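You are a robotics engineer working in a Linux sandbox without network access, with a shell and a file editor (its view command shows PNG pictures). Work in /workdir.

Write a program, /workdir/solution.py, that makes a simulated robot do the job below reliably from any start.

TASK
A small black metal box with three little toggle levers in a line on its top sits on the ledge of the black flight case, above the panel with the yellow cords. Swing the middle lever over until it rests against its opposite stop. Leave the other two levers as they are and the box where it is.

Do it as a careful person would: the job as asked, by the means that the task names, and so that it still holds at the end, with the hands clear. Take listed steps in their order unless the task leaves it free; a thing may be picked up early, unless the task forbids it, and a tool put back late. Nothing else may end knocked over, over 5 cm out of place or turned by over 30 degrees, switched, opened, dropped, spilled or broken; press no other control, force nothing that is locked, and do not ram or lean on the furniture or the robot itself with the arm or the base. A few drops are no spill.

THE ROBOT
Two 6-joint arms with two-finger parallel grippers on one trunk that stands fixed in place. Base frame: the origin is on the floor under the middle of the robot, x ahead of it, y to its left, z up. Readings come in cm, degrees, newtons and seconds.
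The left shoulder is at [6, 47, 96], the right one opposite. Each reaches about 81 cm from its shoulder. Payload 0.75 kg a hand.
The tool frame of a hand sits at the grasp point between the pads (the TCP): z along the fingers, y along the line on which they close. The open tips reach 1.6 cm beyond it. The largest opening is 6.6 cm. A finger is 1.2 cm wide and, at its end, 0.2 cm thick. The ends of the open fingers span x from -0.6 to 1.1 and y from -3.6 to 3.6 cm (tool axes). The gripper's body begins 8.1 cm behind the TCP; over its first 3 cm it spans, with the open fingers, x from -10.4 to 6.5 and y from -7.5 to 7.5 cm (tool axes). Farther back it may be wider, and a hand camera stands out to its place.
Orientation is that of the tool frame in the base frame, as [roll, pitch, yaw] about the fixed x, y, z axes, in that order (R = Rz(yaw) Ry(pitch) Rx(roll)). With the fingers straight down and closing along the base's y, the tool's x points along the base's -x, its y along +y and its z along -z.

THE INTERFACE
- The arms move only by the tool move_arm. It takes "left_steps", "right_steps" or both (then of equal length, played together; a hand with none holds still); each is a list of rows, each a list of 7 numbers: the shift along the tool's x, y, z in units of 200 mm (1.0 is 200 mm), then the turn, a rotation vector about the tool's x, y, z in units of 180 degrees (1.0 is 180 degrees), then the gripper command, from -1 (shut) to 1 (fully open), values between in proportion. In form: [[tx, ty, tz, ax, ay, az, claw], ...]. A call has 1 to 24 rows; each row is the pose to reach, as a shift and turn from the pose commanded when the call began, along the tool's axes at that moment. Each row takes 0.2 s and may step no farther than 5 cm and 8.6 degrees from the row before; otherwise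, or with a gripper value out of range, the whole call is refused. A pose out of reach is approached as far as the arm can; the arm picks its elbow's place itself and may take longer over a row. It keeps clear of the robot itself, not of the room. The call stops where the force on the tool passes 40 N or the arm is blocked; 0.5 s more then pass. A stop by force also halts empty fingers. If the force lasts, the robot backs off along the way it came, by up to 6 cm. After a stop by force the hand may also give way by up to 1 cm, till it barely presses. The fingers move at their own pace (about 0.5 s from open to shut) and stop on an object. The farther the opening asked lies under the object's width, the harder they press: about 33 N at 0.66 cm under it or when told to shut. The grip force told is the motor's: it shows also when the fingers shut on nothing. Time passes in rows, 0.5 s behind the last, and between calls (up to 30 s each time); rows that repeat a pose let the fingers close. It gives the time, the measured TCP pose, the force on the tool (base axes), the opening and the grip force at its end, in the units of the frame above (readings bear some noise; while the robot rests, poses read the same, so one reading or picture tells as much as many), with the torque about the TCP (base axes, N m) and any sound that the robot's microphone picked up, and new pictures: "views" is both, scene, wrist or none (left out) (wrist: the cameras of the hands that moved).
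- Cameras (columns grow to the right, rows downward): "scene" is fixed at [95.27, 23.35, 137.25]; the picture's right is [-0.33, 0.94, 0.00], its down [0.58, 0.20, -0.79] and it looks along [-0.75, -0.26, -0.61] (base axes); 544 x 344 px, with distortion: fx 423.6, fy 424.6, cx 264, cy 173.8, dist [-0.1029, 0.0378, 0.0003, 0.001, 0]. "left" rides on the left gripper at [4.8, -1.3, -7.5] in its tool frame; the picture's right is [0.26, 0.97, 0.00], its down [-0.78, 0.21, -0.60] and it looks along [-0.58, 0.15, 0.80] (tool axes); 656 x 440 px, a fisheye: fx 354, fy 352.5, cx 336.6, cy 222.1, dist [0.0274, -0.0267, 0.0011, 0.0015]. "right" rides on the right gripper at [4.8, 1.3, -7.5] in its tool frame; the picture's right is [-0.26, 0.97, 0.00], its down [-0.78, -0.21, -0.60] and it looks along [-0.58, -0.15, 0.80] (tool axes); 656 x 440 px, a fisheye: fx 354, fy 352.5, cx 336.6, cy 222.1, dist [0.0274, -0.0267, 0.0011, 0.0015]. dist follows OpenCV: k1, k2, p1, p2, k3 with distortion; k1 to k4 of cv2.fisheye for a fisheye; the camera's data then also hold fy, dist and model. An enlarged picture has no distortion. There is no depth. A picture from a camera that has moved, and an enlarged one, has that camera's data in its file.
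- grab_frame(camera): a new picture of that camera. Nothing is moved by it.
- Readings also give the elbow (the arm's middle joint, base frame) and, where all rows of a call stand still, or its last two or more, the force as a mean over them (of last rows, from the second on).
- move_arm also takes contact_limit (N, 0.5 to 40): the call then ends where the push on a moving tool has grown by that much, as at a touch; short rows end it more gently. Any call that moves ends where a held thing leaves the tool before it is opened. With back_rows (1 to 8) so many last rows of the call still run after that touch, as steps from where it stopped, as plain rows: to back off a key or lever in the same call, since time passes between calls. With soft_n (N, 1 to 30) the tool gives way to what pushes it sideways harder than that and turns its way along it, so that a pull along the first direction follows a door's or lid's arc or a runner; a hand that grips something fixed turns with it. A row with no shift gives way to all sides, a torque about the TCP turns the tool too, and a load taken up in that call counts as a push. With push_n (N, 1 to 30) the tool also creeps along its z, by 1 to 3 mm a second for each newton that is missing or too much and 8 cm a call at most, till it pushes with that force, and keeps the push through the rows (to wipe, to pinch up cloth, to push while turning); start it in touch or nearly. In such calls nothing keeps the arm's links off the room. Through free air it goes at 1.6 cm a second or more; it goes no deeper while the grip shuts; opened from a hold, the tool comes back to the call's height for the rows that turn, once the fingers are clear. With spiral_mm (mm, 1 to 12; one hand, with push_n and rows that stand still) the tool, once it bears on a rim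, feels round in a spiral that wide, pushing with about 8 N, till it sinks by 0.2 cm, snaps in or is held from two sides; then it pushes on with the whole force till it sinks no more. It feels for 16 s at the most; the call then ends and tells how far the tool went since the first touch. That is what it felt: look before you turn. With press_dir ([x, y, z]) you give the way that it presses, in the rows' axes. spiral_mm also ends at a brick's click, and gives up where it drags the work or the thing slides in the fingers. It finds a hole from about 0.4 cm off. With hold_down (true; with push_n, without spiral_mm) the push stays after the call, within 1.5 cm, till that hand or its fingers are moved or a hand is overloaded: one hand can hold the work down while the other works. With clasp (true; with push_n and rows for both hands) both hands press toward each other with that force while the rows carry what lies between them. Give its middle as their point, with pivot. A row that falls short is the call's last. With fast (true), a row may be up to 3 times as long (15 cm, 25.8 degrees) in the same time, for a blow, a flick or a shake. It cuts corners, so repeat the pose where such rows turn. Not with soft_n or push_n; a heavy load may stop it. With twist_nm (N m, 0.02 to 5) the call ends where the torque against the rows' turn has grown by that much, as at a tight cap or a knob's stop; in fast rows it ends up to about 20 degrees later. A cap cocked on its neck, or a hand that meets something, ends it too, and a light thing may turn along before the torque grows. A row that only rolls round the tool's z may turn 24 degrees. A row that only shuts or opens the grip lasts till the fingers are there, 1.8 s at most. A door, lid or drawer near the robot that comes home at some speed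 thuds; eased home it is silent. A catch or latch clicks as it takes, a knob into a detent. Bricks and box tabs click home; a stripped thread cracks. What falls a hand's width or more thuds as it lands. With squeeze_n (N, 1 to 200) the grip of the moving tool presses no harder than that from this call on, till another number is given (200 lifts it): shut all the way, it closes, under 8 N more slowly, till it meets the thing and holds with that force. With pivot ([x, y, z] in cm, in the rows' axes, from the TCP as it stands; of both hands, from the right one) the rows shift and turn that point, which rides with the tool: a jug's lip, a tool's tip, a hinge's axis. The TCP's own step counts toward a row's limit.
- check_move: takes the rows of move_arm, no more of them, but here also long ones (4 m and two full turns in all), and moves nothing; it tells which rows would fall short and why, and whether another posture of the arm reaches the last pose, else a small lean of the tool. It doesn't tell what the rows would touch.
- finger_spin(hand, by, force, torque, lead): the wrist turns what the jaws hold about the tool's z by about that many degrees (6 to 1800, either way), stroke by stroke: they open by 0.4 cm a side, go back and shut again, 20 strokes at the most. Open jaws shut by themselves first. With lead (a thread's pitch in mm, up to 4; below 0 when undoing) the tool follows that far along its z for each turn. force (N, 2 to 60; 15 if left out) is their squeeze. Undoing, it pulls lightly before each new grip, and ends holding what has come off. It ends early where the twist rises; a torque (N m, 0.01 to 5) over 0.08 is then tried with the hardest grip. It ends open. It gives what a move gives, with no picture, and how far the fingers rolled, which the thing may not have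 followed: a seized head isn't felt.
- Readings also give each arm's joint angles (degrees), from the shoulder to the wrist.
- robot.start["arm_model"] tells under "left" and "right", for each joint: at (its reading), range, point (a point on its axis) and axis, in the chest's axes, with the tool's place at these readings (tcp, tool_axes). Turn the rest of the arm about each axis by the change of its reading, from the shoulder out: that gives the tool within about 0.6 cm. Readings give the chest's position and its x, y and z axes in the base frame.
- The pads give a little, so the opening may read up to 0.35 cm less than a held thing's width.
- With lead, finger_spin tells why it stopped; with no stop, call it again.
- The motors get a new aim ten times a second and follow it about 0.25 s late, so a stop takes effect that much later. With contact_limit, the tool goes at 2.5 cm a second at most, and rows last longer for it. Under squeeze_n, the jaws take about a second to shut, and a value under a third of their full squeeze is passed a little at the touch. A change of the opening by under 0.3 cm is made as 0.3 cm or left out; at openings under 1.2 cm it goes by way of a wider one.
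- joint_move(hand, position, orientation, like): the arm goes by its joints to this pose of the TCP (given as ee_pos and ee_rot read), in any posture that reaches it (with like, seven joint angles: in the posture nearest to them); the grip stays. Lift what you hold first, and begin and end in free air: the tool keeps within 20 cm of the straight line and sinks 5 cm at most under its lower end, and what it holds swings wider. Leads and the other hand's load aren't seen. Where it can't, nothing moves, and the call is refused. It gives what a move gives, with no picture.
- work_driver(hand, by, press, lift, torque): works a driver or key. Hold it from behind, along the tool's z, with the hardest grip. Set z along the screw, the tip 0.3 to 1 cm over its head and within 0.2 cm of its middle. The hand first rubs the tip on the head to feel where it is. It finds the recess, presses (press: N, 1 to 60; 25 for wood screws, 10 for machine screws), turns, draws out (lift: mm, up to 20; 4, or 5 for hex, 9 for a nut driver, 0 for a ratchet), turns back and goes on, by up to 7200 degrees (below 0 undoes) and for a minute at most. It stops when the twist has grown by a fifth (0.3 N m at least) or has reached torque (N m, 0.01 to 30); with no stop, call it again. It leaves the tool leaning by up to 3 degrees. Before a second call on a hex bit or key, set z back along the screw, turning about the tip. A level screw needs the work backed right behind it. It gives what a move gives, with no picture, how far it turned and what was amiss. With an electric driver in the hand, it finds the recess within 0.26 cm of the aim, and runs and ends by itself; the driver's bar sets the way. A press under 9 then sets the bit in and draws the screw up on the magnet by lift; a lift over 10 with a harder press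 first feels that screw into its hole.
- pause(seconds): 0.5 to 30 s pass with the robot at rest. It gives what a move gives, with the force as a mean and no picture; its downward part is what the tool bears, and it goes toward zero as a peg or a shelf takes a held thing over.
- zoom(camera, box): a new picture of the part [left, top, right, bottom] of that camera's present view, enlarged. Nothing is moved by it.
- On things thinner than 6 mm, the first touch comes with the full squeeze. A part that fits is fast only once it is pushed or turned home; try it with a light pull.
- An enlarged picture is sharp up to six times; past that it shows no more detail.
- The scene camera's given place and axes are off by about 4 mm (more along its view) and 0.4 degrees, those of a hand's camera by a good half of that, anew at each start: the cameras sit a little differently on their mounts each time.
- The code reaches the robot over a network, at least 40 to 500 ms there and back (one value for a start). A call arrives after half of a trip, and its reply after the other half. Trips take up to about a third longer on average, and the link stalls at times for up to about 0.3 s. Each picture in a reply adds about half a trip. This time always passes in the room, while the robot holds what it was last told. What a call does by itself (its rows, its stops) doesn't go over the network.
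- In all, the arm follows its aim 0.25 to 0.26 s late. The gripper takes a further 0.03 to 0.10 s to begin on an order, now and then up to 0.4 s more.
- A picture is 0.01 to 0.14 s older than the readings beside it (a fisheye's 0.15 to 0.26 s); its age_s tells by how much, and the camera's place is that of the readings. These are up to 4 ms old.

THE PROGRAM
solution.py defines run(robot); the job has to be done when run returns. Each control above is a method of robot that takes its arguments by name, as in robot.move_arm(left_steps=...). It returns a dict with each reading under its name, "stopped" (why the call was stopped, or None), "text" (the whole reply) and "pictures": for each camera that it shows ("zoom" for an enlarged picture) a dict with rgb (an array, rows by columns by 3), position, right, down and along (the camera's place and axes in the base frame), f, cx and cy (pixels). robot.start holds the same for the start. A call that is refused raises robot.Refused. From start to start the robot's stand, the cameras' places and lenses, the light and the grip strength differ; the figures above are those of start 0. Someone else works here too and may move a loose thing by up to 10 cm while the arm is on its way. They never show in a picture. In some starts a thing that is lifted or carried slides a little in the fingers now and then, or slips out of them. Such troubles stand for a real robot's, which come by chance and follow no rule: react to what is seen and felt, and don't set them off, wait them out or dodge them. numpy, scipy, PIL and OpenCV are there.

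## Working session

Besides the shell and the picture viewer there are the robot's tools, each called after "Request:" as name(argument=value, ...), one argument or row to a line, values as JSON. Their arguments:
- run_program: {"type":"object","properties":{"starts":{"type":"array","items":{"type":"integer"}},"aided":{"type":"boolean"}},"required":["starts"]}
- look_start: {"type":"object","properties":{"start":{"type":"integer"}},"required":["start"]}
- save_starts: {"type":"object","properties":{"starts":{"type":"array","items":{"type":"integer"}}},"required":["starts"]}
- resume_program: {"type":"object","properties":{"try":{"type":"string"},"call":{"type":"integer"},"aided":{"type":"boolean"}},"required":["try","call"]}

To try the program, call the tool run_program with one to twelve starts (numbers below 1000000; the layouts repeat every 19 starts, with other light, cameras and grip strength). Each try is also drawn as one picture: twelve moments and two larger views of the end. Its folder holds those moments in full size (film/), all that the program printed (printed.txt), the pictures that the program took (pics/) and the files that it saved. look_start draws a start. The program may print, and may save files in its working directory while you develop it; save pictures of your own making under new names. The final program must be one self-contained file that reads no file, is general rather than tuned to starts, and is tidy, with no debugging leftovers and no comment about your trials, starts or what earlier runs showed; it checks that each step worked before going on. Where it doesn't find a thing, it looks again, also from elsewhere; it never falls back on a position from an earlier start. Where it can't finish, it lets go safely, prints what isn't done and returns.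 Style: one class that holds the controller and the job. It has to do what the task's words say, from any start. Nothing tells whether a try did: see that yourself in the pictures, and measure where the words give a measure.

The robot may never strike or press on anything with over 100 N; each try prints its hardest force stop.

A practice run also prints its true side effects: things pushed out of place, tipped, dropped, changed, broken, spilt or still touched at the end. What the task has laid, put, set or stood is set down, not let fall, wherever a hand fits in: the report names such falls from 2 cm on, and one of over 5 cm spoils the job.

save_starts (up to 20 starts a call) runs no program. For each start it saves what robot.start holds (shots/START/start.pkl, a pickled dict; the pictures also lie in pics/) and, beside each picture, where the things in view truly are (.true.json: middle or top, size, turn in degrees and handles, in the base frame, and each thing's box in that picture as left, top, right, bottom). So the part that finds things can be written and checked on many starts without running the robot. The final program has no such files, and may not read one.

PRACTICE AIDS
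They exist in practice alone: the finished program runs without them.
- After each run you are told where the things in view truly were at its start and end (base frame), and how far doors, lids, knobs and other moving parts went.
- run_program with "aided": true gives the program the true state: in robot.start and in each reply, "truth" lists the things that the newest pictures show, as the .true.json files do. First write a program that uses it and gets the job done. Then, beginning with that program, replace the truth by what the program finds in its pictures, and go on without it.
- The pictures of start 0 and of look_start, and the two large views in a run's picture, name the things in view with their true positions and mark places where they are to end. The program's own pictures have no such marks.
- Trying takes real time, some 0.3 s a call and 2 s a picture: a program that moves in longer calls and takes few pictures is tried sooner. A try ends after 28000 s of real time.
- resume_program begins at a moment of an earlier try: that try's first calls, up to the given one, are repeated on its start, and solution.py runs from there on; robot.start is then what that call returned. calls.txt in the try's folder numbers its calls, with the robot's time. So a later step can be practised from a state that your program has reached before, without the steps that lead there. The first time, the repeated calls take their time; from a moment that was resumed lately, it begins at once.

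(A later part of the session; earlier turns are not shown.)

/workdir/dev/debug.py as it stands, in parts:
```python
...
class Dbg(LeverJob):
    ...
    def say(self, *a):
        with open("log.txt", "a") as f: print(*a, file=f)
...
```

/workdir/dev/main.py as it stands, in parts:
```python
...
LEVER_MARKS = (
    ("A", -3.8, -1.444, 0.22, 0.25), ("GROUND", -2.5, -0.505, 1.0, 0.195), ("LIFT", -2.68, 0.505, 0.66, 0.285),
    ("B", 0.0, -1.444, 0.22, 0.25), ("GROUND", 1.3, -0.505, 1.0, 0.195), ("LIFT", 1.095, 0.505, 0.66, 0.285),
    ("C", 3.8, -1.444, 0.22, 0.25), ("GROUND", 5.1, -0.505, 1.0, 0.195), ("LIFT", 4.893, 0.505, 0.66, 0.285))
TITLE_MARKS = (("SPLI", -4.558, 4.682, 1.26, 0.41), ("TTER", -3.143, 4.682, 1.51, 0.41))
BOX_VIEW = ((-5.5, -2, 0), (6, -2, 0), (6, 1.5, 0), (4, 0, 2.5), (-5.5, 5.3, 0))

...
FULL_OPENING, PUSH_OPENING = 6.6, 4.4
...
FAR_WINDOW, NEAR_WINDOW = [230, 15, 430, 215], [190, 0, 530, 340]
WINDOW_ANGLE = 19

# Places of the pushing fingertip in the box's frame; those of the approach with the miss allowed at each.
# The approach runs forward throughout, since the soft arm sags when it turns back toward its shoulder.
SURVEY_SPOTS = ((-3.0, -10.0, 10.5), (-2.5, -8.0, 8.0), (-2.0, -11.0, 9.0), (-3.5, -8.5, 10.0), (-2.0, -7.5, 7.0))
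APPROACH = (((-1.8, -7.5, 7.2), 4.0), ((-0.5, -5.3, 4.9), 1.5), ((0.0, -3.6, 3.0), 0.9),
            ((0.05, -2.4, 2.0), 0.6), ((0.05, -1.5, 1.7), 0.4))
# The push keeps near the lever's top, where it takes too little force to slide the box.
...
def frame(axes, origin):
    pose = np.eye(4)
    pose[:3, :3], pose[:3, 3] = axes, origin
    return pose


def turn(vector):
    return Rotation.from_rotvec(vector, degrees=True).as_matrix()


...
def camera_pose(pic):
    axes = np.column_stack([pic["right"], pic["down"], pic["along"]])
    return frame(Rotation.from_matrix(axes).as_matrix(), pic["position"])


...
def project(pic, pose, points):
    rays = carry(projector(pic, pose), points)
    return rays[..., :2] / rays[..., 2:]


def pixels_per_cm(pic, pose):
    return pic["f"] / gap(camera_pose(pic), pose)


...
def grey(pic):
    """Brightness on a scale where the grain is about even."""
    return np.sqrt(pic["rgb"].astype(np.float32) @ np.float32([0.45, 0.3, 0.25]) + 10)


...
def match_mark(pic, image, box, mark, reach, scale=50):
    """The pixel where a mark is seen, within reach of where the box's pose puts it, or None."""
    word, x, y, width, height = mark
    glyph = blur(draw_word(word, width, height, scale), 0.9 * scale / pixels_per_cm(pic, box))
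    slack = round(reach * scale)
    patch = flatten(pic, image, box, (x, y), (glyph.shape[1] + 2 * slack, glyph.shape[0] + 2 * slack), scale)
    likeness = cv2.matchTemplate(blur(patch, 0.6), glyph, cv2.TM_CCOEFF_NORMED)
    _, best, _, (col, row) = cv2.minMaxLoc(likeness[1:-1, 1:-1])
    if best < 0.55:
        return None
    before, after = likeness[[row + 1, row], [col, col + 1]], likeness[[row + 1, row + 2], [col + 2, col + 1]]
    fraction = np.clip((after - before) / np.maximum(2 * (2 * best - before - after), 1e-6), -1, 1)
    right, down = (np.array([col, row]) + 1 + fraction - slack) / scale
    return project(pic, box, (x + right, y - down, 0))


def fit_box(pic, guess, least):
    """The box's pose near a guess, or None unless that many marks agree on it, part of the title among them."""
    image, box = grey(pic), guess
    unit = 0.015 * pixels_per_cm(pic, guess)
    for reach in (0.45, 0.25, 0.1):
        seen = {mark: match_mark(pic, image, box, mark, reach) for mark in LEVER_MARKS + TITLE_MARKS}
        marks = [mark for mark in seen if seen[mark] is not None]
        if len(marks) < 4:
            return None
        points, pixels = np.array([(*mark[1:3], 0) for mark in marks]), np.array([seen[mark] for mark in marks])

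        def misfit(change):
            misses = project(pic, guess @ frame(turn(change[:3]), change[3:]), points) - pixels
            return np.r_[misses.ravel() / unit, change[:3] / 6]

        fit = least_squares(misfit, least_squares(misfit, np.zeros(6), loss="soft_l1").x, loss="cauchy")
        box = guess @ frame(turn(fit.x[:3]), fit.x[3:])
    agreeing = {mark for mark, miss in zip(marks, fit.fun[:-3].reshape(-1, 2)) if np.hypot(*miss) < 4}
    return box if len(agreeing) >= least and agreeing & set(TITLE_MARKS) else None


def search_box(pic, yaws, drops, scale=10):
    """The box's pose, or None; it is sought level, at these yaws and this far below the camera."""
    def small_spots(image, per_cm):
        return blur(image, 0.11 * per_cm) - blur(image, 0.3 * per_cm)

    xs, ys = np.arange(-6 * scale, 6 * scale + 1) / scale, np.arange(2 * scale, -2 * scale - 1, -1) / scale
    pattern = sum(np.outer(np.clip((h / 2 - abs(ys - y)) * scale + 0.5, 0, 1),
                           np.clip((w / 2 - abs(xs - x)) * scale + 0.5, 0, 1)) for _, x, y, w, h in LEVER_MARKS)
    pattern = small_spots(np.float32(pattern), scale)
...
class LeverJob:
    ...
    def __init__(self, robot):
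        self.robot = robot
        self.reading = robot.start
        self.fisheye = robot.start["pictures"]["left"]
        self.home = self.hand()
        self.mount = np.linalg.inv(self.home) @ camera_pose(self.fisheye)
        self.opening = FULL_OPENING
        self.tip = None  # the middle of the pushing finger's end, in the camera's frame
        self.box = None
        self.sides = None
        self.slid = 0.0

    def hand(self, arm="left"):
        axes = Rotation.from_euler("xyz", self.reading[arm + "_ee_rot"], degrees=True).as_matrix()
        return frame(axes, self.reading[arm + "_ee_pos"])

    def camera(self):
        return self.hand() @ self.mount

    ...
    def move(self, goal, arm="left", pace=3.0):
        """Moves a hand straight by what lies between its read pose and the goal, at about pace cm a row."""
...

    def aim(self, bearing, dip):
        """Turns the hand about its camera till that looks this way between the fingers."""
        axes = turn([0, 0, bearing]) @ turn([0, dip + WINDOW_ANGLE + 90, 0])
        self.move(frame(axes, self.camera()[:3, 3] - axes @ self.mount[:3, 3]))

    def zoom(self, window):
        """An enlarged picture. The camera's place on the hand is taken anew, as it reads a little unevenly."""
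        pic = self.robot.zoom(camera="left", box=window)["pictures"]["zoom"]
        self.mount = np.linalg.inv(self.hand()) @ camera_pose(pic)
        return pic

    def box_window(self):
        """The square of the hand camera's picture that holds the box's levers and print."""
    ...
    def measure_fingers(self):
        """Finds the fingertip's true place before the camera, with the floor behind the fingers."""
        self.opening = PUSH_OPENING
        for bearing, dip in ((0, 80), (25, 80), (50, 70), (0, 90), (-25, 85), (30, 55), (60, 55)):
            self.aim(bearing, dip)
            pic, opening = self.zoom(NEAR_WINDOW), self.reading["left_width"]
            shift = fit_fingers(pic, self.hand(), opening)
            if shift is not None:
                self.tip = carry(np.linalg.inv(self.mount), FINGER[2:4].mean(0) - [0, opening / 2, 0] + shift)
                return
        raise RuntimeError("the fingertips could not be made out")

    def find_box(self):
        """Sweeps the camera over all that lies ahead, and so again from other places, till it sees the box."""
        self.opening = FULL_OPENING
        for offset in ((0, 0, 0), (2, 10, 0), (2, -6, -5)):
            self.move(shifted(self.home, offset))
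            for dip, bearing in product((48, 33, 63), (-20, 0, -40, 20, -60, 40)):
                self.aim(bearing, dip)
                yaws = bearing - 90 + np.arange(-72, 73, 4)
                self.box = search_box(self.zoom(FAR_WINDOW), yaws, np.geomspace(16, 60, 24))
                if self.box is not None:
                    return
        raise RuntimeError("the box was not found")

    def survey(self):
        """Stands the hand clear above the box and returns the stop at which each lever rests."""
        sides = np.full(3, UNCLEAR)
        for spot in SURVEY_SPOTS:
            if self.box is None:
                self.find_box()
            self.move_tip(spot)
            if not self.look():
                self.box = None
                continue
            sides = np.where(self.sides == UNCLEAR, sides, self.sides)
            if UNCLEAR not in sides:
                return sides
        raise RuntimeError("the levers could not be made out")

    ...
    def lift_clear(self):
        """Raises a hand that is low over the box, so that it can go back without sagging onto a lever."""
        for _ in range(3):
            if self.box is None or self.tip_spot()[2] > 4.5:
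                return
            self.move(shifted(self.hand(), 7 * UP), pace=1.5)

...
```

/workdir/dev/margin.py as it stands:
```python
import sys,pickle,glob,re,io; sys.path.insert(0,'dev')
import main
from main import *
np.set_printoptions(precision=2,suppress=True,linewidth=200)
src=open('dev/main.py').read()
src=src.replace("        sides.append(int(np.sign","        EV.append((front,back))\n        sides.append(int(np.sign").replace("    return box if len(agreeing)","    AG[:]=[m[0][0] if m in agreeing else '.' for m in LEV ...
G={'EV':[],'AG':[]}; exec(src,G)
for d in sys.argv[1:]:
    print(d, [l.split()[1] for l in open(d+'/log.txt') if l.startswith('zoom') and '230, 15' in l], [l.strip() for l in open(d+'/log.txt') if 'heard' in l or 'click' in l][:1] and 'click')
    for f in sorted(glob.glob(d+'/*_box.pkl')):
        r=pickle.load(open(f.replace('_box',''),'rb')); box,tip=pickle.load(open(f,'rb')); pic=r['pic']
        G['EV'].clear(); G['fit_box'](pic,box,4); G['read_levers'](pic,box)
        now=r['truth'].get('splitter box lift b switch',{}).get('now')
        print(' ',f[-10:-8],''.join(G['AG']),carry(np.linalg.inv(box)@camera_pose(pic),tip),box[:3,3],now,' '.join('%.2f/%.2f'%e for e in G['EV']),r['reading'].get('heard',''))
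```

View /workdir/pics/m.png

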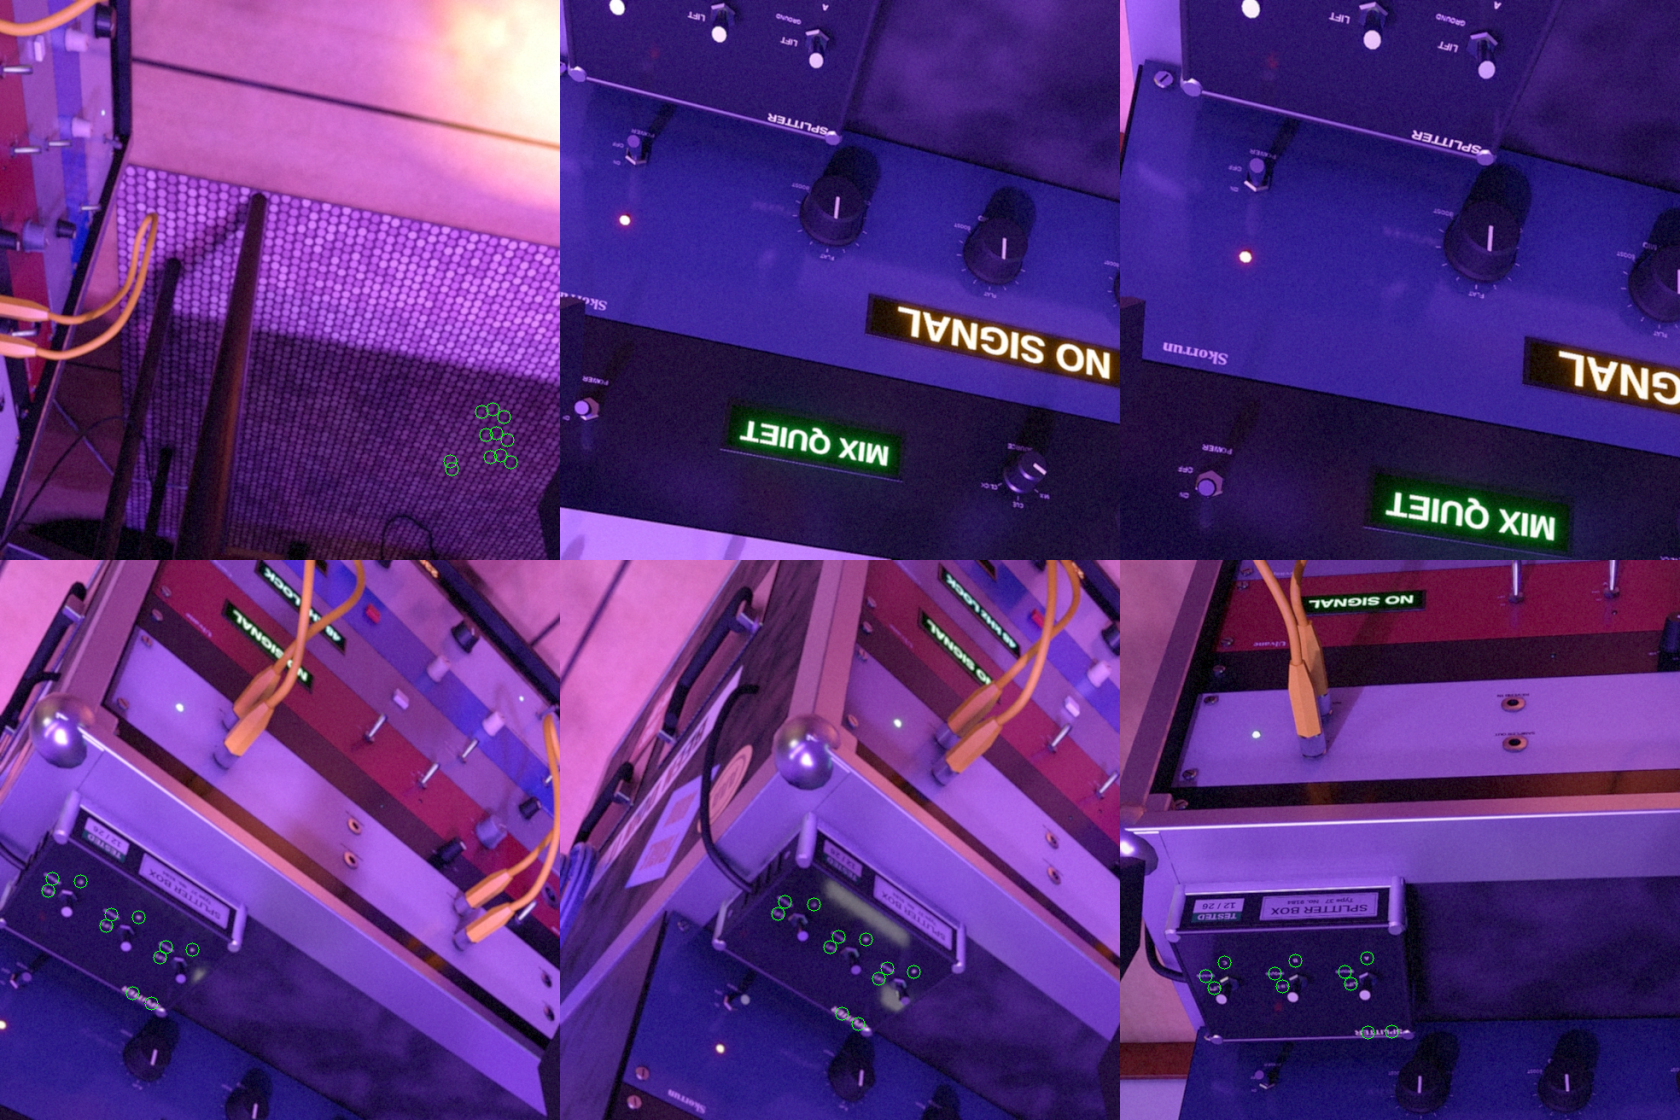

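```bash
cd /workdir; python - <<'E'
s=open('dev/main.py').read()
def rep(a,b):
    global s
    assert s.count(a)==1,(s.count(a),a)
    s=s.replace(a,b)
rep('''    """The pixel where a mark is seen, within reach of where the box's pose puts it, or None."""''',
    '''    """How well and at which pixel a mark is seen, within reach of where the box's pose puts it."""''')
rep('''    if best < 0.55:
        return None
''','')
rep("    return project(pic, box, (x + right, y - down, 0))","    return best, project(pic, box, (x + right, y - down, 0))")
i=s.index('def fit_box'); j=s.index('def search_box')
s=s[:i]+'''def fit_box(pic, guess, least):
    """The box's pose near a guess, or None unless that many marks agree well on it, one of the title among them."""
    image, box = grey(pic), guess
    unit = 0.015 * pixels_per_cm(pic, guess)
    points = np.array([(x, y, 0) for _, x, y, _, _ in MARKS])
    for reach in (0.45, 0.25, 0.1):
        likeness, pixels = map(np.array, zip(*(match_mark(pic, image, box, mark, reach) for mark in MARKS)))
        seen = likeness > 0.55
        if seen.sum() < 4:
            return None

        def misfit(change):
            misses = project(pic, guess @ frame(turn(change[:3]), change[3:]), points) - pixels
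            return np.r_[misses[seen].ravel() / unit, change[:3] / 6]

        change = least_squares(misfit, least_squares(misfit, np.zeros(6), loss="soft_l1").x, loss="cauchy").x
        box = guess @ frame(turn(change[:3]), change[3:])
    seen &= np.linalg.norm(project(pic, box, points) - pixels, axis=1) < 4 * unit
    sure = seen.sum() >= least and seen[len(LEVER_MARKS):].any() and likeness[seen].mean() > 0.76
    return box if sure else None


'''+s[j:]
rep("BOX_VIEW = ","MARKS = LEVER_MARKS + TITLE_MARKS\nBOX_VIEW = ")
rep('''        self.home = self.hand()
        self.mount = np.linalg.inv(self.home) @ camera_pose(self.fisheye)
''','''        self.lookout = np.array(self.fisheye["position"])
        self.mount = np.linalg.inv(self.hand()) @ camera_pose(self.fisheye)
''')
rep('''    def aim(self, bearing, dip):
        """Turns the hand about its camera till that looks this way between the fingers."""
        axes = turn([0, 0, bearing]) @ turn([0, dip + WINDOW_ANGLE + 90, 0])
        self.move(frame(axes, self.camera()[:3, 3] - axes @ self.mount[:3, 3]))
''','''    def aim(self, bearing, dip, offset=(0, 0, 0)):
        """Makes the camera look this way between the fingers, from this far off the place where it began."""
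        axes = turn([0, 0, bearing]) @ turn([0, dip + WINDOW_ANGLE + 90, 0])
        self.move(frame(axes, self.lookout + offset - axes @ self.mount[:3, 3]))
''')
i=s.index('    def find_box'); j=s.index('    def survey')
s=s[:i]+'''    def find_box(self):
        """Sweeps the camera over all that lies ahead, also from other places, till a closer look confirms the box."""
        self.opening = FULL_OPENING
        for offset, dip, bearing in product(SWEEP_OFFSETS, SWEEP_DIPS, SWEEP_BEARINGS):
            self.aim(bearing, dip, offset)
            yaws = bearing - 90 + np.arange(-72, 73, 4)
            self.box = search_box(self.zoom(FAR_WINDOW), yaws, np.geomspace(16, 56, 23))
            if self.box is not None:
                self.box = fit_box(self.zoom(self.box_window()), self.box, least=7)
            if self.box is not None:
                return
        raise RuntimeError("the box was not found")

'''+s[j:]
rep('''WINDOW_ANGLE = 19
''','''WINDOW_ANGLE = 19

# Where the camera looks for the floor (bearing, dip), and from where and which way it looks for the box.
FLOOR_VIEWS = ((0, 80), (25, 80), (0, 90), (-25, 85), (50, 70), (60, 55))
SWEEP_OFFSETS = ((0, 0, 0), (2, 10, 0), (2, -6, -5))
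SWEEP_DIPS, SWEEP_BEARINGS = (48, 33, 63), (-20, -40, 0, -60, 20, 40)
''')
rep("in ((0, 80), (25, 80), (50, 70), (0, 90), (-25, 85), (30, 55), (60, 55)):","in FLOOR_VIEWS:")
open('dev/main.py','w').write(s)
m=open('dev/margin.py').read()
m=m.replace('''.replace("    return box if len(agreeing)","    AG[:]=[m[0][0] if m in agreeing else '.' for m in LEVER_MARKS+TITLE_MARKS]\\n    return box if len(agreeing)")''','''.replace("    return box if sure","    AG[:]=[m[0][0] if k else '.' for m,k in zip(MARKS,seen)]+[' %.2f'%likeness[seen].mean()]\\n    return box if sure")''')
open('dev/margin.py','w').write(m)
E
python dev/margin.py runs/008_* | awk '{print $3}' | sort | uniq -c | tr '\n' ' '
cat > dev/faultB.py <<'E'

class FaultB(Dbg):
    n = 0; m = 0
    def move_tip(self, spot, pace=3.0):
        self.n += 1
        if self.n == 1: self.box = self.box @ frame(turn([0, 0, 12]), [-8, 0, 0]); self.say("INJECT far")
        if spot == APPROACH[2][0]:
            self.m += 1
            if self.m == 1: self.box = self.box @ frame(np.eye(3), [-5, -1, 0]); self.say("INJECT near")
        super().move_tip(spot, pace)
    p = 0
    def push(self):
        self.p += 1
        if self.p == 1: raise RuntimeError("INJECT abort")
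        if self.p == 2:
            self.lift_clear(); self.move_tip(SURVEY_SPOTS[0]); self.box = None; raise RuntimeError("INJECT lost")
        super().push()
def run(robot):
    j = FaultB(robot); j.run(); print("pics", j.k, "Fmax %.0f" % j.fmax)
E
cat dev/main.py dev/debug.py dev/faultB.py > solution.py
```

```text
      2 '2',       3 0.81       3 0.82       1 0.83       3 0.84       3 0.85       4 0.86       4 0.87       4 0.88       4 0.89       8 0.90       5 0.91       1 0.92       6 0.93       2 click 
```

Request:
run_program(
  starts=[4,9],
  aided=true,
)

```text
start 4: the program ran to its end; ended at 117 s after 82 calls; force stops 0; side effects: none; picture: runs/010_start4/film.png
truly, at the start (base frame, cm): valve compressor power switch middle [53.5, -10.4, 102.8], turned to 44.0 degrees (shut 0.0, open 44.0); valve compressor bypass switch middle [58.1, -5.8, 101.8], turned to -0.0 degrees (shut 0.0, open 44.0); headphone amp power switch middle [53.9, -10.1, 93.7], turned to 44.0 degrees (shut 0.0, open 44.0); valve compressor make up knob middle [63.7, -0.8, 102.3], turned to -0.0 degrees (shut 0.0, open 270.0); valve compressor attack knob middle [69.0, 4.5, 102.3], turned to -0.0 degrees (shut 0.0, open 270.0); splitter box middle [52.0, -3.9, 76.8], turned -135.0 degrees; headphone amp source knob middle [68.3, 3.8, 92.6], turned to -0.0 degrees (shut 0.0, open 120.0); equaliser power switch middle [53.9, -10.1, 80.5], turned to 44.0 degrees (shut 0.0, open 44.0); yellow patch cord plug middle [47.1, 2.4, 67.5], turned -135.0 degrees; equaliser treble knob middle [60.9, -3.6, 80.8], turned to 135.0 degrees (shut 0.0, open 270.0); valve compressor ratio knob middle [74.0, 9.5, 102.3], turned to -0.0 degrees (shut 0.0, open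 120.0); equaliser high mid knob middle [66.9, 2.4, 80.8], turned to 135.0 degrees (shut 0.0, open 270.0); headphone amp level knob middle [74.0, 9.5, 92.6], turned to -0.0 degrees (shut 0.0, open 270.0); yellow patch cord plug middle [47.1, 2.4, 63.8], turned -135.0 degrees
truly, at the end (base frame, cm): splitter box lift b switch middle [52.0, -3.5, 79.9], turned to 43.9 degrees (shut 0.0, open 44.0); splitter box lift a switch middle [53.9, -0.1, 79.8], turned to -0.0 degrees (shut 0.0, open 44.0); splitter box lift c switch middle [48.5, -5.5, 79.9], turned to -0.0 degrees (shut 0.0, open 44.0); headphone amp power switch middle [53.9, -10.1, 93.7], turned to 44.0 degrees (shut 0.0, open 44.0); valve compressor bypass switch middle [58.1, -5.8, 101.8], turned to -0.0 degrees (shut 0.0, open 44.0); splitter box middle [52.0, -3.9, 76.8], turned -135.0 degrees; valve compressor power switch middle [53.5, -10.4, 102.8], turned to 44.0 degrees (shut 0.0, open 44.0); equaliser treble knob middle [60.9, -3.6, 80.8], turned to 135.0 degrees (shut 0.0, open 270.0); valve compressor make up knob middle [63.7, -0.8, 102.3], turned to -0.0 degrees (shut 0.0, open 270.0); equaliser power switch middle [53.9, -10.1, 80.5], turned to 44.0 degrees (shut 0.0, open 44.0); headphone amp source knob middle [68.3, 3.8, 92.6], turned to -0.0 degrees (shut 0.0, open 120.0); equaliser high mid knob middle [66.9, 2.4, 80.8], turned to 135.0 degrees (shut 0.0, open 270.0); valve compressor attack knob middle [69.0, 4.5, 102.3], turned to -0.0 degrees (shut 0.0, open 270.0); yellow patch cord plug middle [47.1, 2.4, 67.5], turned -135.0 degrees; headphone amp level knob middle [74.0, 9.5, 92.6], turned to -0.0 degrees (shut 0.0, open 270.0); equaliser low mid knob middle [72.9, 8.4, 80.8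], turned to 135.0 degrees (shut 0.0, open 270.0)
truly, parts that move: valve compressor power switch turns from 0 (shut) to 44 (open) degrees: 44 at the start, 44 to 44 on the way, 44 at the end; valve compressor bypass switch turns from 0 (shut) to 44 (open) degrees: -0 at the start, -0 to -0 on the way, -0 at the end; headphone amp power switch turns from 0 (shut) to 44 (open) degrees: 44 at the start, 44 to 44 on the way, 44 at the end; valve compressor make up knob turns from 0 (shut) to 270 (open) degrees: -0 at the start, -0 to -0 on the way, -0 at the end; valve compressor attack knob turns from 0 (shut) to 270 (open) degrees: -0 at the start, -0 to -0 on the way, -0 at the end; headphone amp source knob turns from 0 (shut) to 120 (open) degrees: -0 at the start, -0 to -0 on the way, -0 at the end; equaliser power switch turns from 0 (shut) to 44 (open) degrees: 44 at the start, 44 to 44 on the way, 44 at the end; equaliser treble knob turns from 0 (shut) to 270 (open) degrees: 135 at the start, 135 to 135 on the way, 135 at the end
Backing off: the fingertip is off its way to the lever.
Backing off: INJECT abort.
Backing off: INJECT lost.
Done: the middle lever rests at its opposite stop and the other two are as they were.
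pics 43 Fmax 28

start 9: the program ran to its end; ended at 183 s after 121 calls; force stops 0; side effects: none; picture: runs/010_start9/film.png
truly, at the start (base frame, cm): valve compressor power switch middle [60.6, -3.3, 102.8], turned to 44.0 degrees (shut 0.0, open 44.0); headphone amp power switch middle [61.0, -3.0, 93.7], turned to 44.0 degrees (shut 0.0, open 44.0); valve compressor bypass switch middle [65.2, 1.3, 101.8], turned to -0.0 degrees (shut 0.0, open 44.0); equaliser power switch middle [61.0, -3.0, 80.5], turned to 44.0 degrees (shut 0.0, open 44.0)
truly, at the end (base frame, cm): splitter box lift b switch middle [59.0, 3.6, 79.9], turned to 43.9 degrees (shut 0.0, open 44.0); splitter box lift a switch middle [61.0, 7.0, 79.8], turned to -0.0 degrees (shut 0.0, open 44.0); headphone amp power switch middle [61.0, -3.0, 93.7], turned to 44.0 degrees (shut 0.0, open 44.0); splitter box lift c switch middle [55.6, 1.6, 79.9], turned to -0.0 degrees (shut 0.0, open 44.0); valve compressor bypass switch middle [65.2, 1.3, 101.8], turned to -0.0 degrees (shut 0.0, open 44.0); splitter box middle [59.1, 3.2, 76.8], turned -135.0 degrees; valve compressor power switch middle [60.6, -3.3, 102.8], turned to 44.0 degrees (shut 0.0, open 44.0); valve compressor make up knob middle [70.8, 6.3, 102.3], turned to -0.0 degrees (shut 0.0, open 270.0); equaliser treble knob middle [68.0, 3.5, 80.8], turned to 135.0 degrees (shut 0.0, open 270.0); equaliser power switch middle [61.0, -3.0, 80.5], turned to 44.0 degrees (shut 0.0, open 44.0); headphone amp source knob middle [75.4, 10.9, 92.6], turned to -0.0 degrees (shut 0.0, open 120.0); equaliser high mid knob middle [74.0, 9.5, 80.8], turned to 135.0 degrees (shut 0.0, open 270.0); valve compressor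 attack knob middle [76.1, 11.6, 102.3], turned to -0.0 degrees (shut 0.0, open 270.0); yellow patch cord plug middle [54.1, 9.5, 67.5], turned -135.0 degrees; headphone amp level knob middle [81.0, 16.5, 92.6], turned to -0.0 degrees (shut 0.0, open 270.0); equaliser low mid knob middle [80.0, 15.5, 80.8], turned to 135.0 degrees (shut 0.0, open 270.0)
truly, parts that move: valve compressor power switch turns from 0 (shut) to 44 (open) degrees: 44 at the start, 44 to 44 on the way, 44 at the end; headphone amp power switch turns from 0 (shut) to 44 (open) degrees: 44 at the start, 44 to 44 on the way, 44 at the end; valve compressor bypass switch turns from 0 (shut) to 44 (open) degrees: -0 at the start, -0 to -0 on the way, -0 at the end; equaliser power switch turns from 0 (shut) to 44 (open) degrees: 44 at the start, 44 to 44 on the way, 44 at the end; valve compressor make up knob turns from 0 (shut) to 270 (open) degrees: -0 at the start, -0 to -0 on the way, -0 at the end; splitter box lift b switch turns from 0 (shut) to 44 (open) degrees: -0 at the start, -0 to 43.9 on the way, 43.9 at the end; splitter box lift c switch turns from 0 (shut) to 44 (open) degrees: -0 at the start, -0 to -0 on the way, -0 at the end; headphone amp source knob turns from 0 (shut) to 120 (open) degrees: -0 at the start, -0 to -0 on the way, -0 at the end
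Backing off: the box is no longer seen where it was.
Backing off: INJECT abort.
Backing off: INJECT lost.
Done: the middle lever rests at its opposite stop and the other two are as they were.
pics 72 Fmax 28
```

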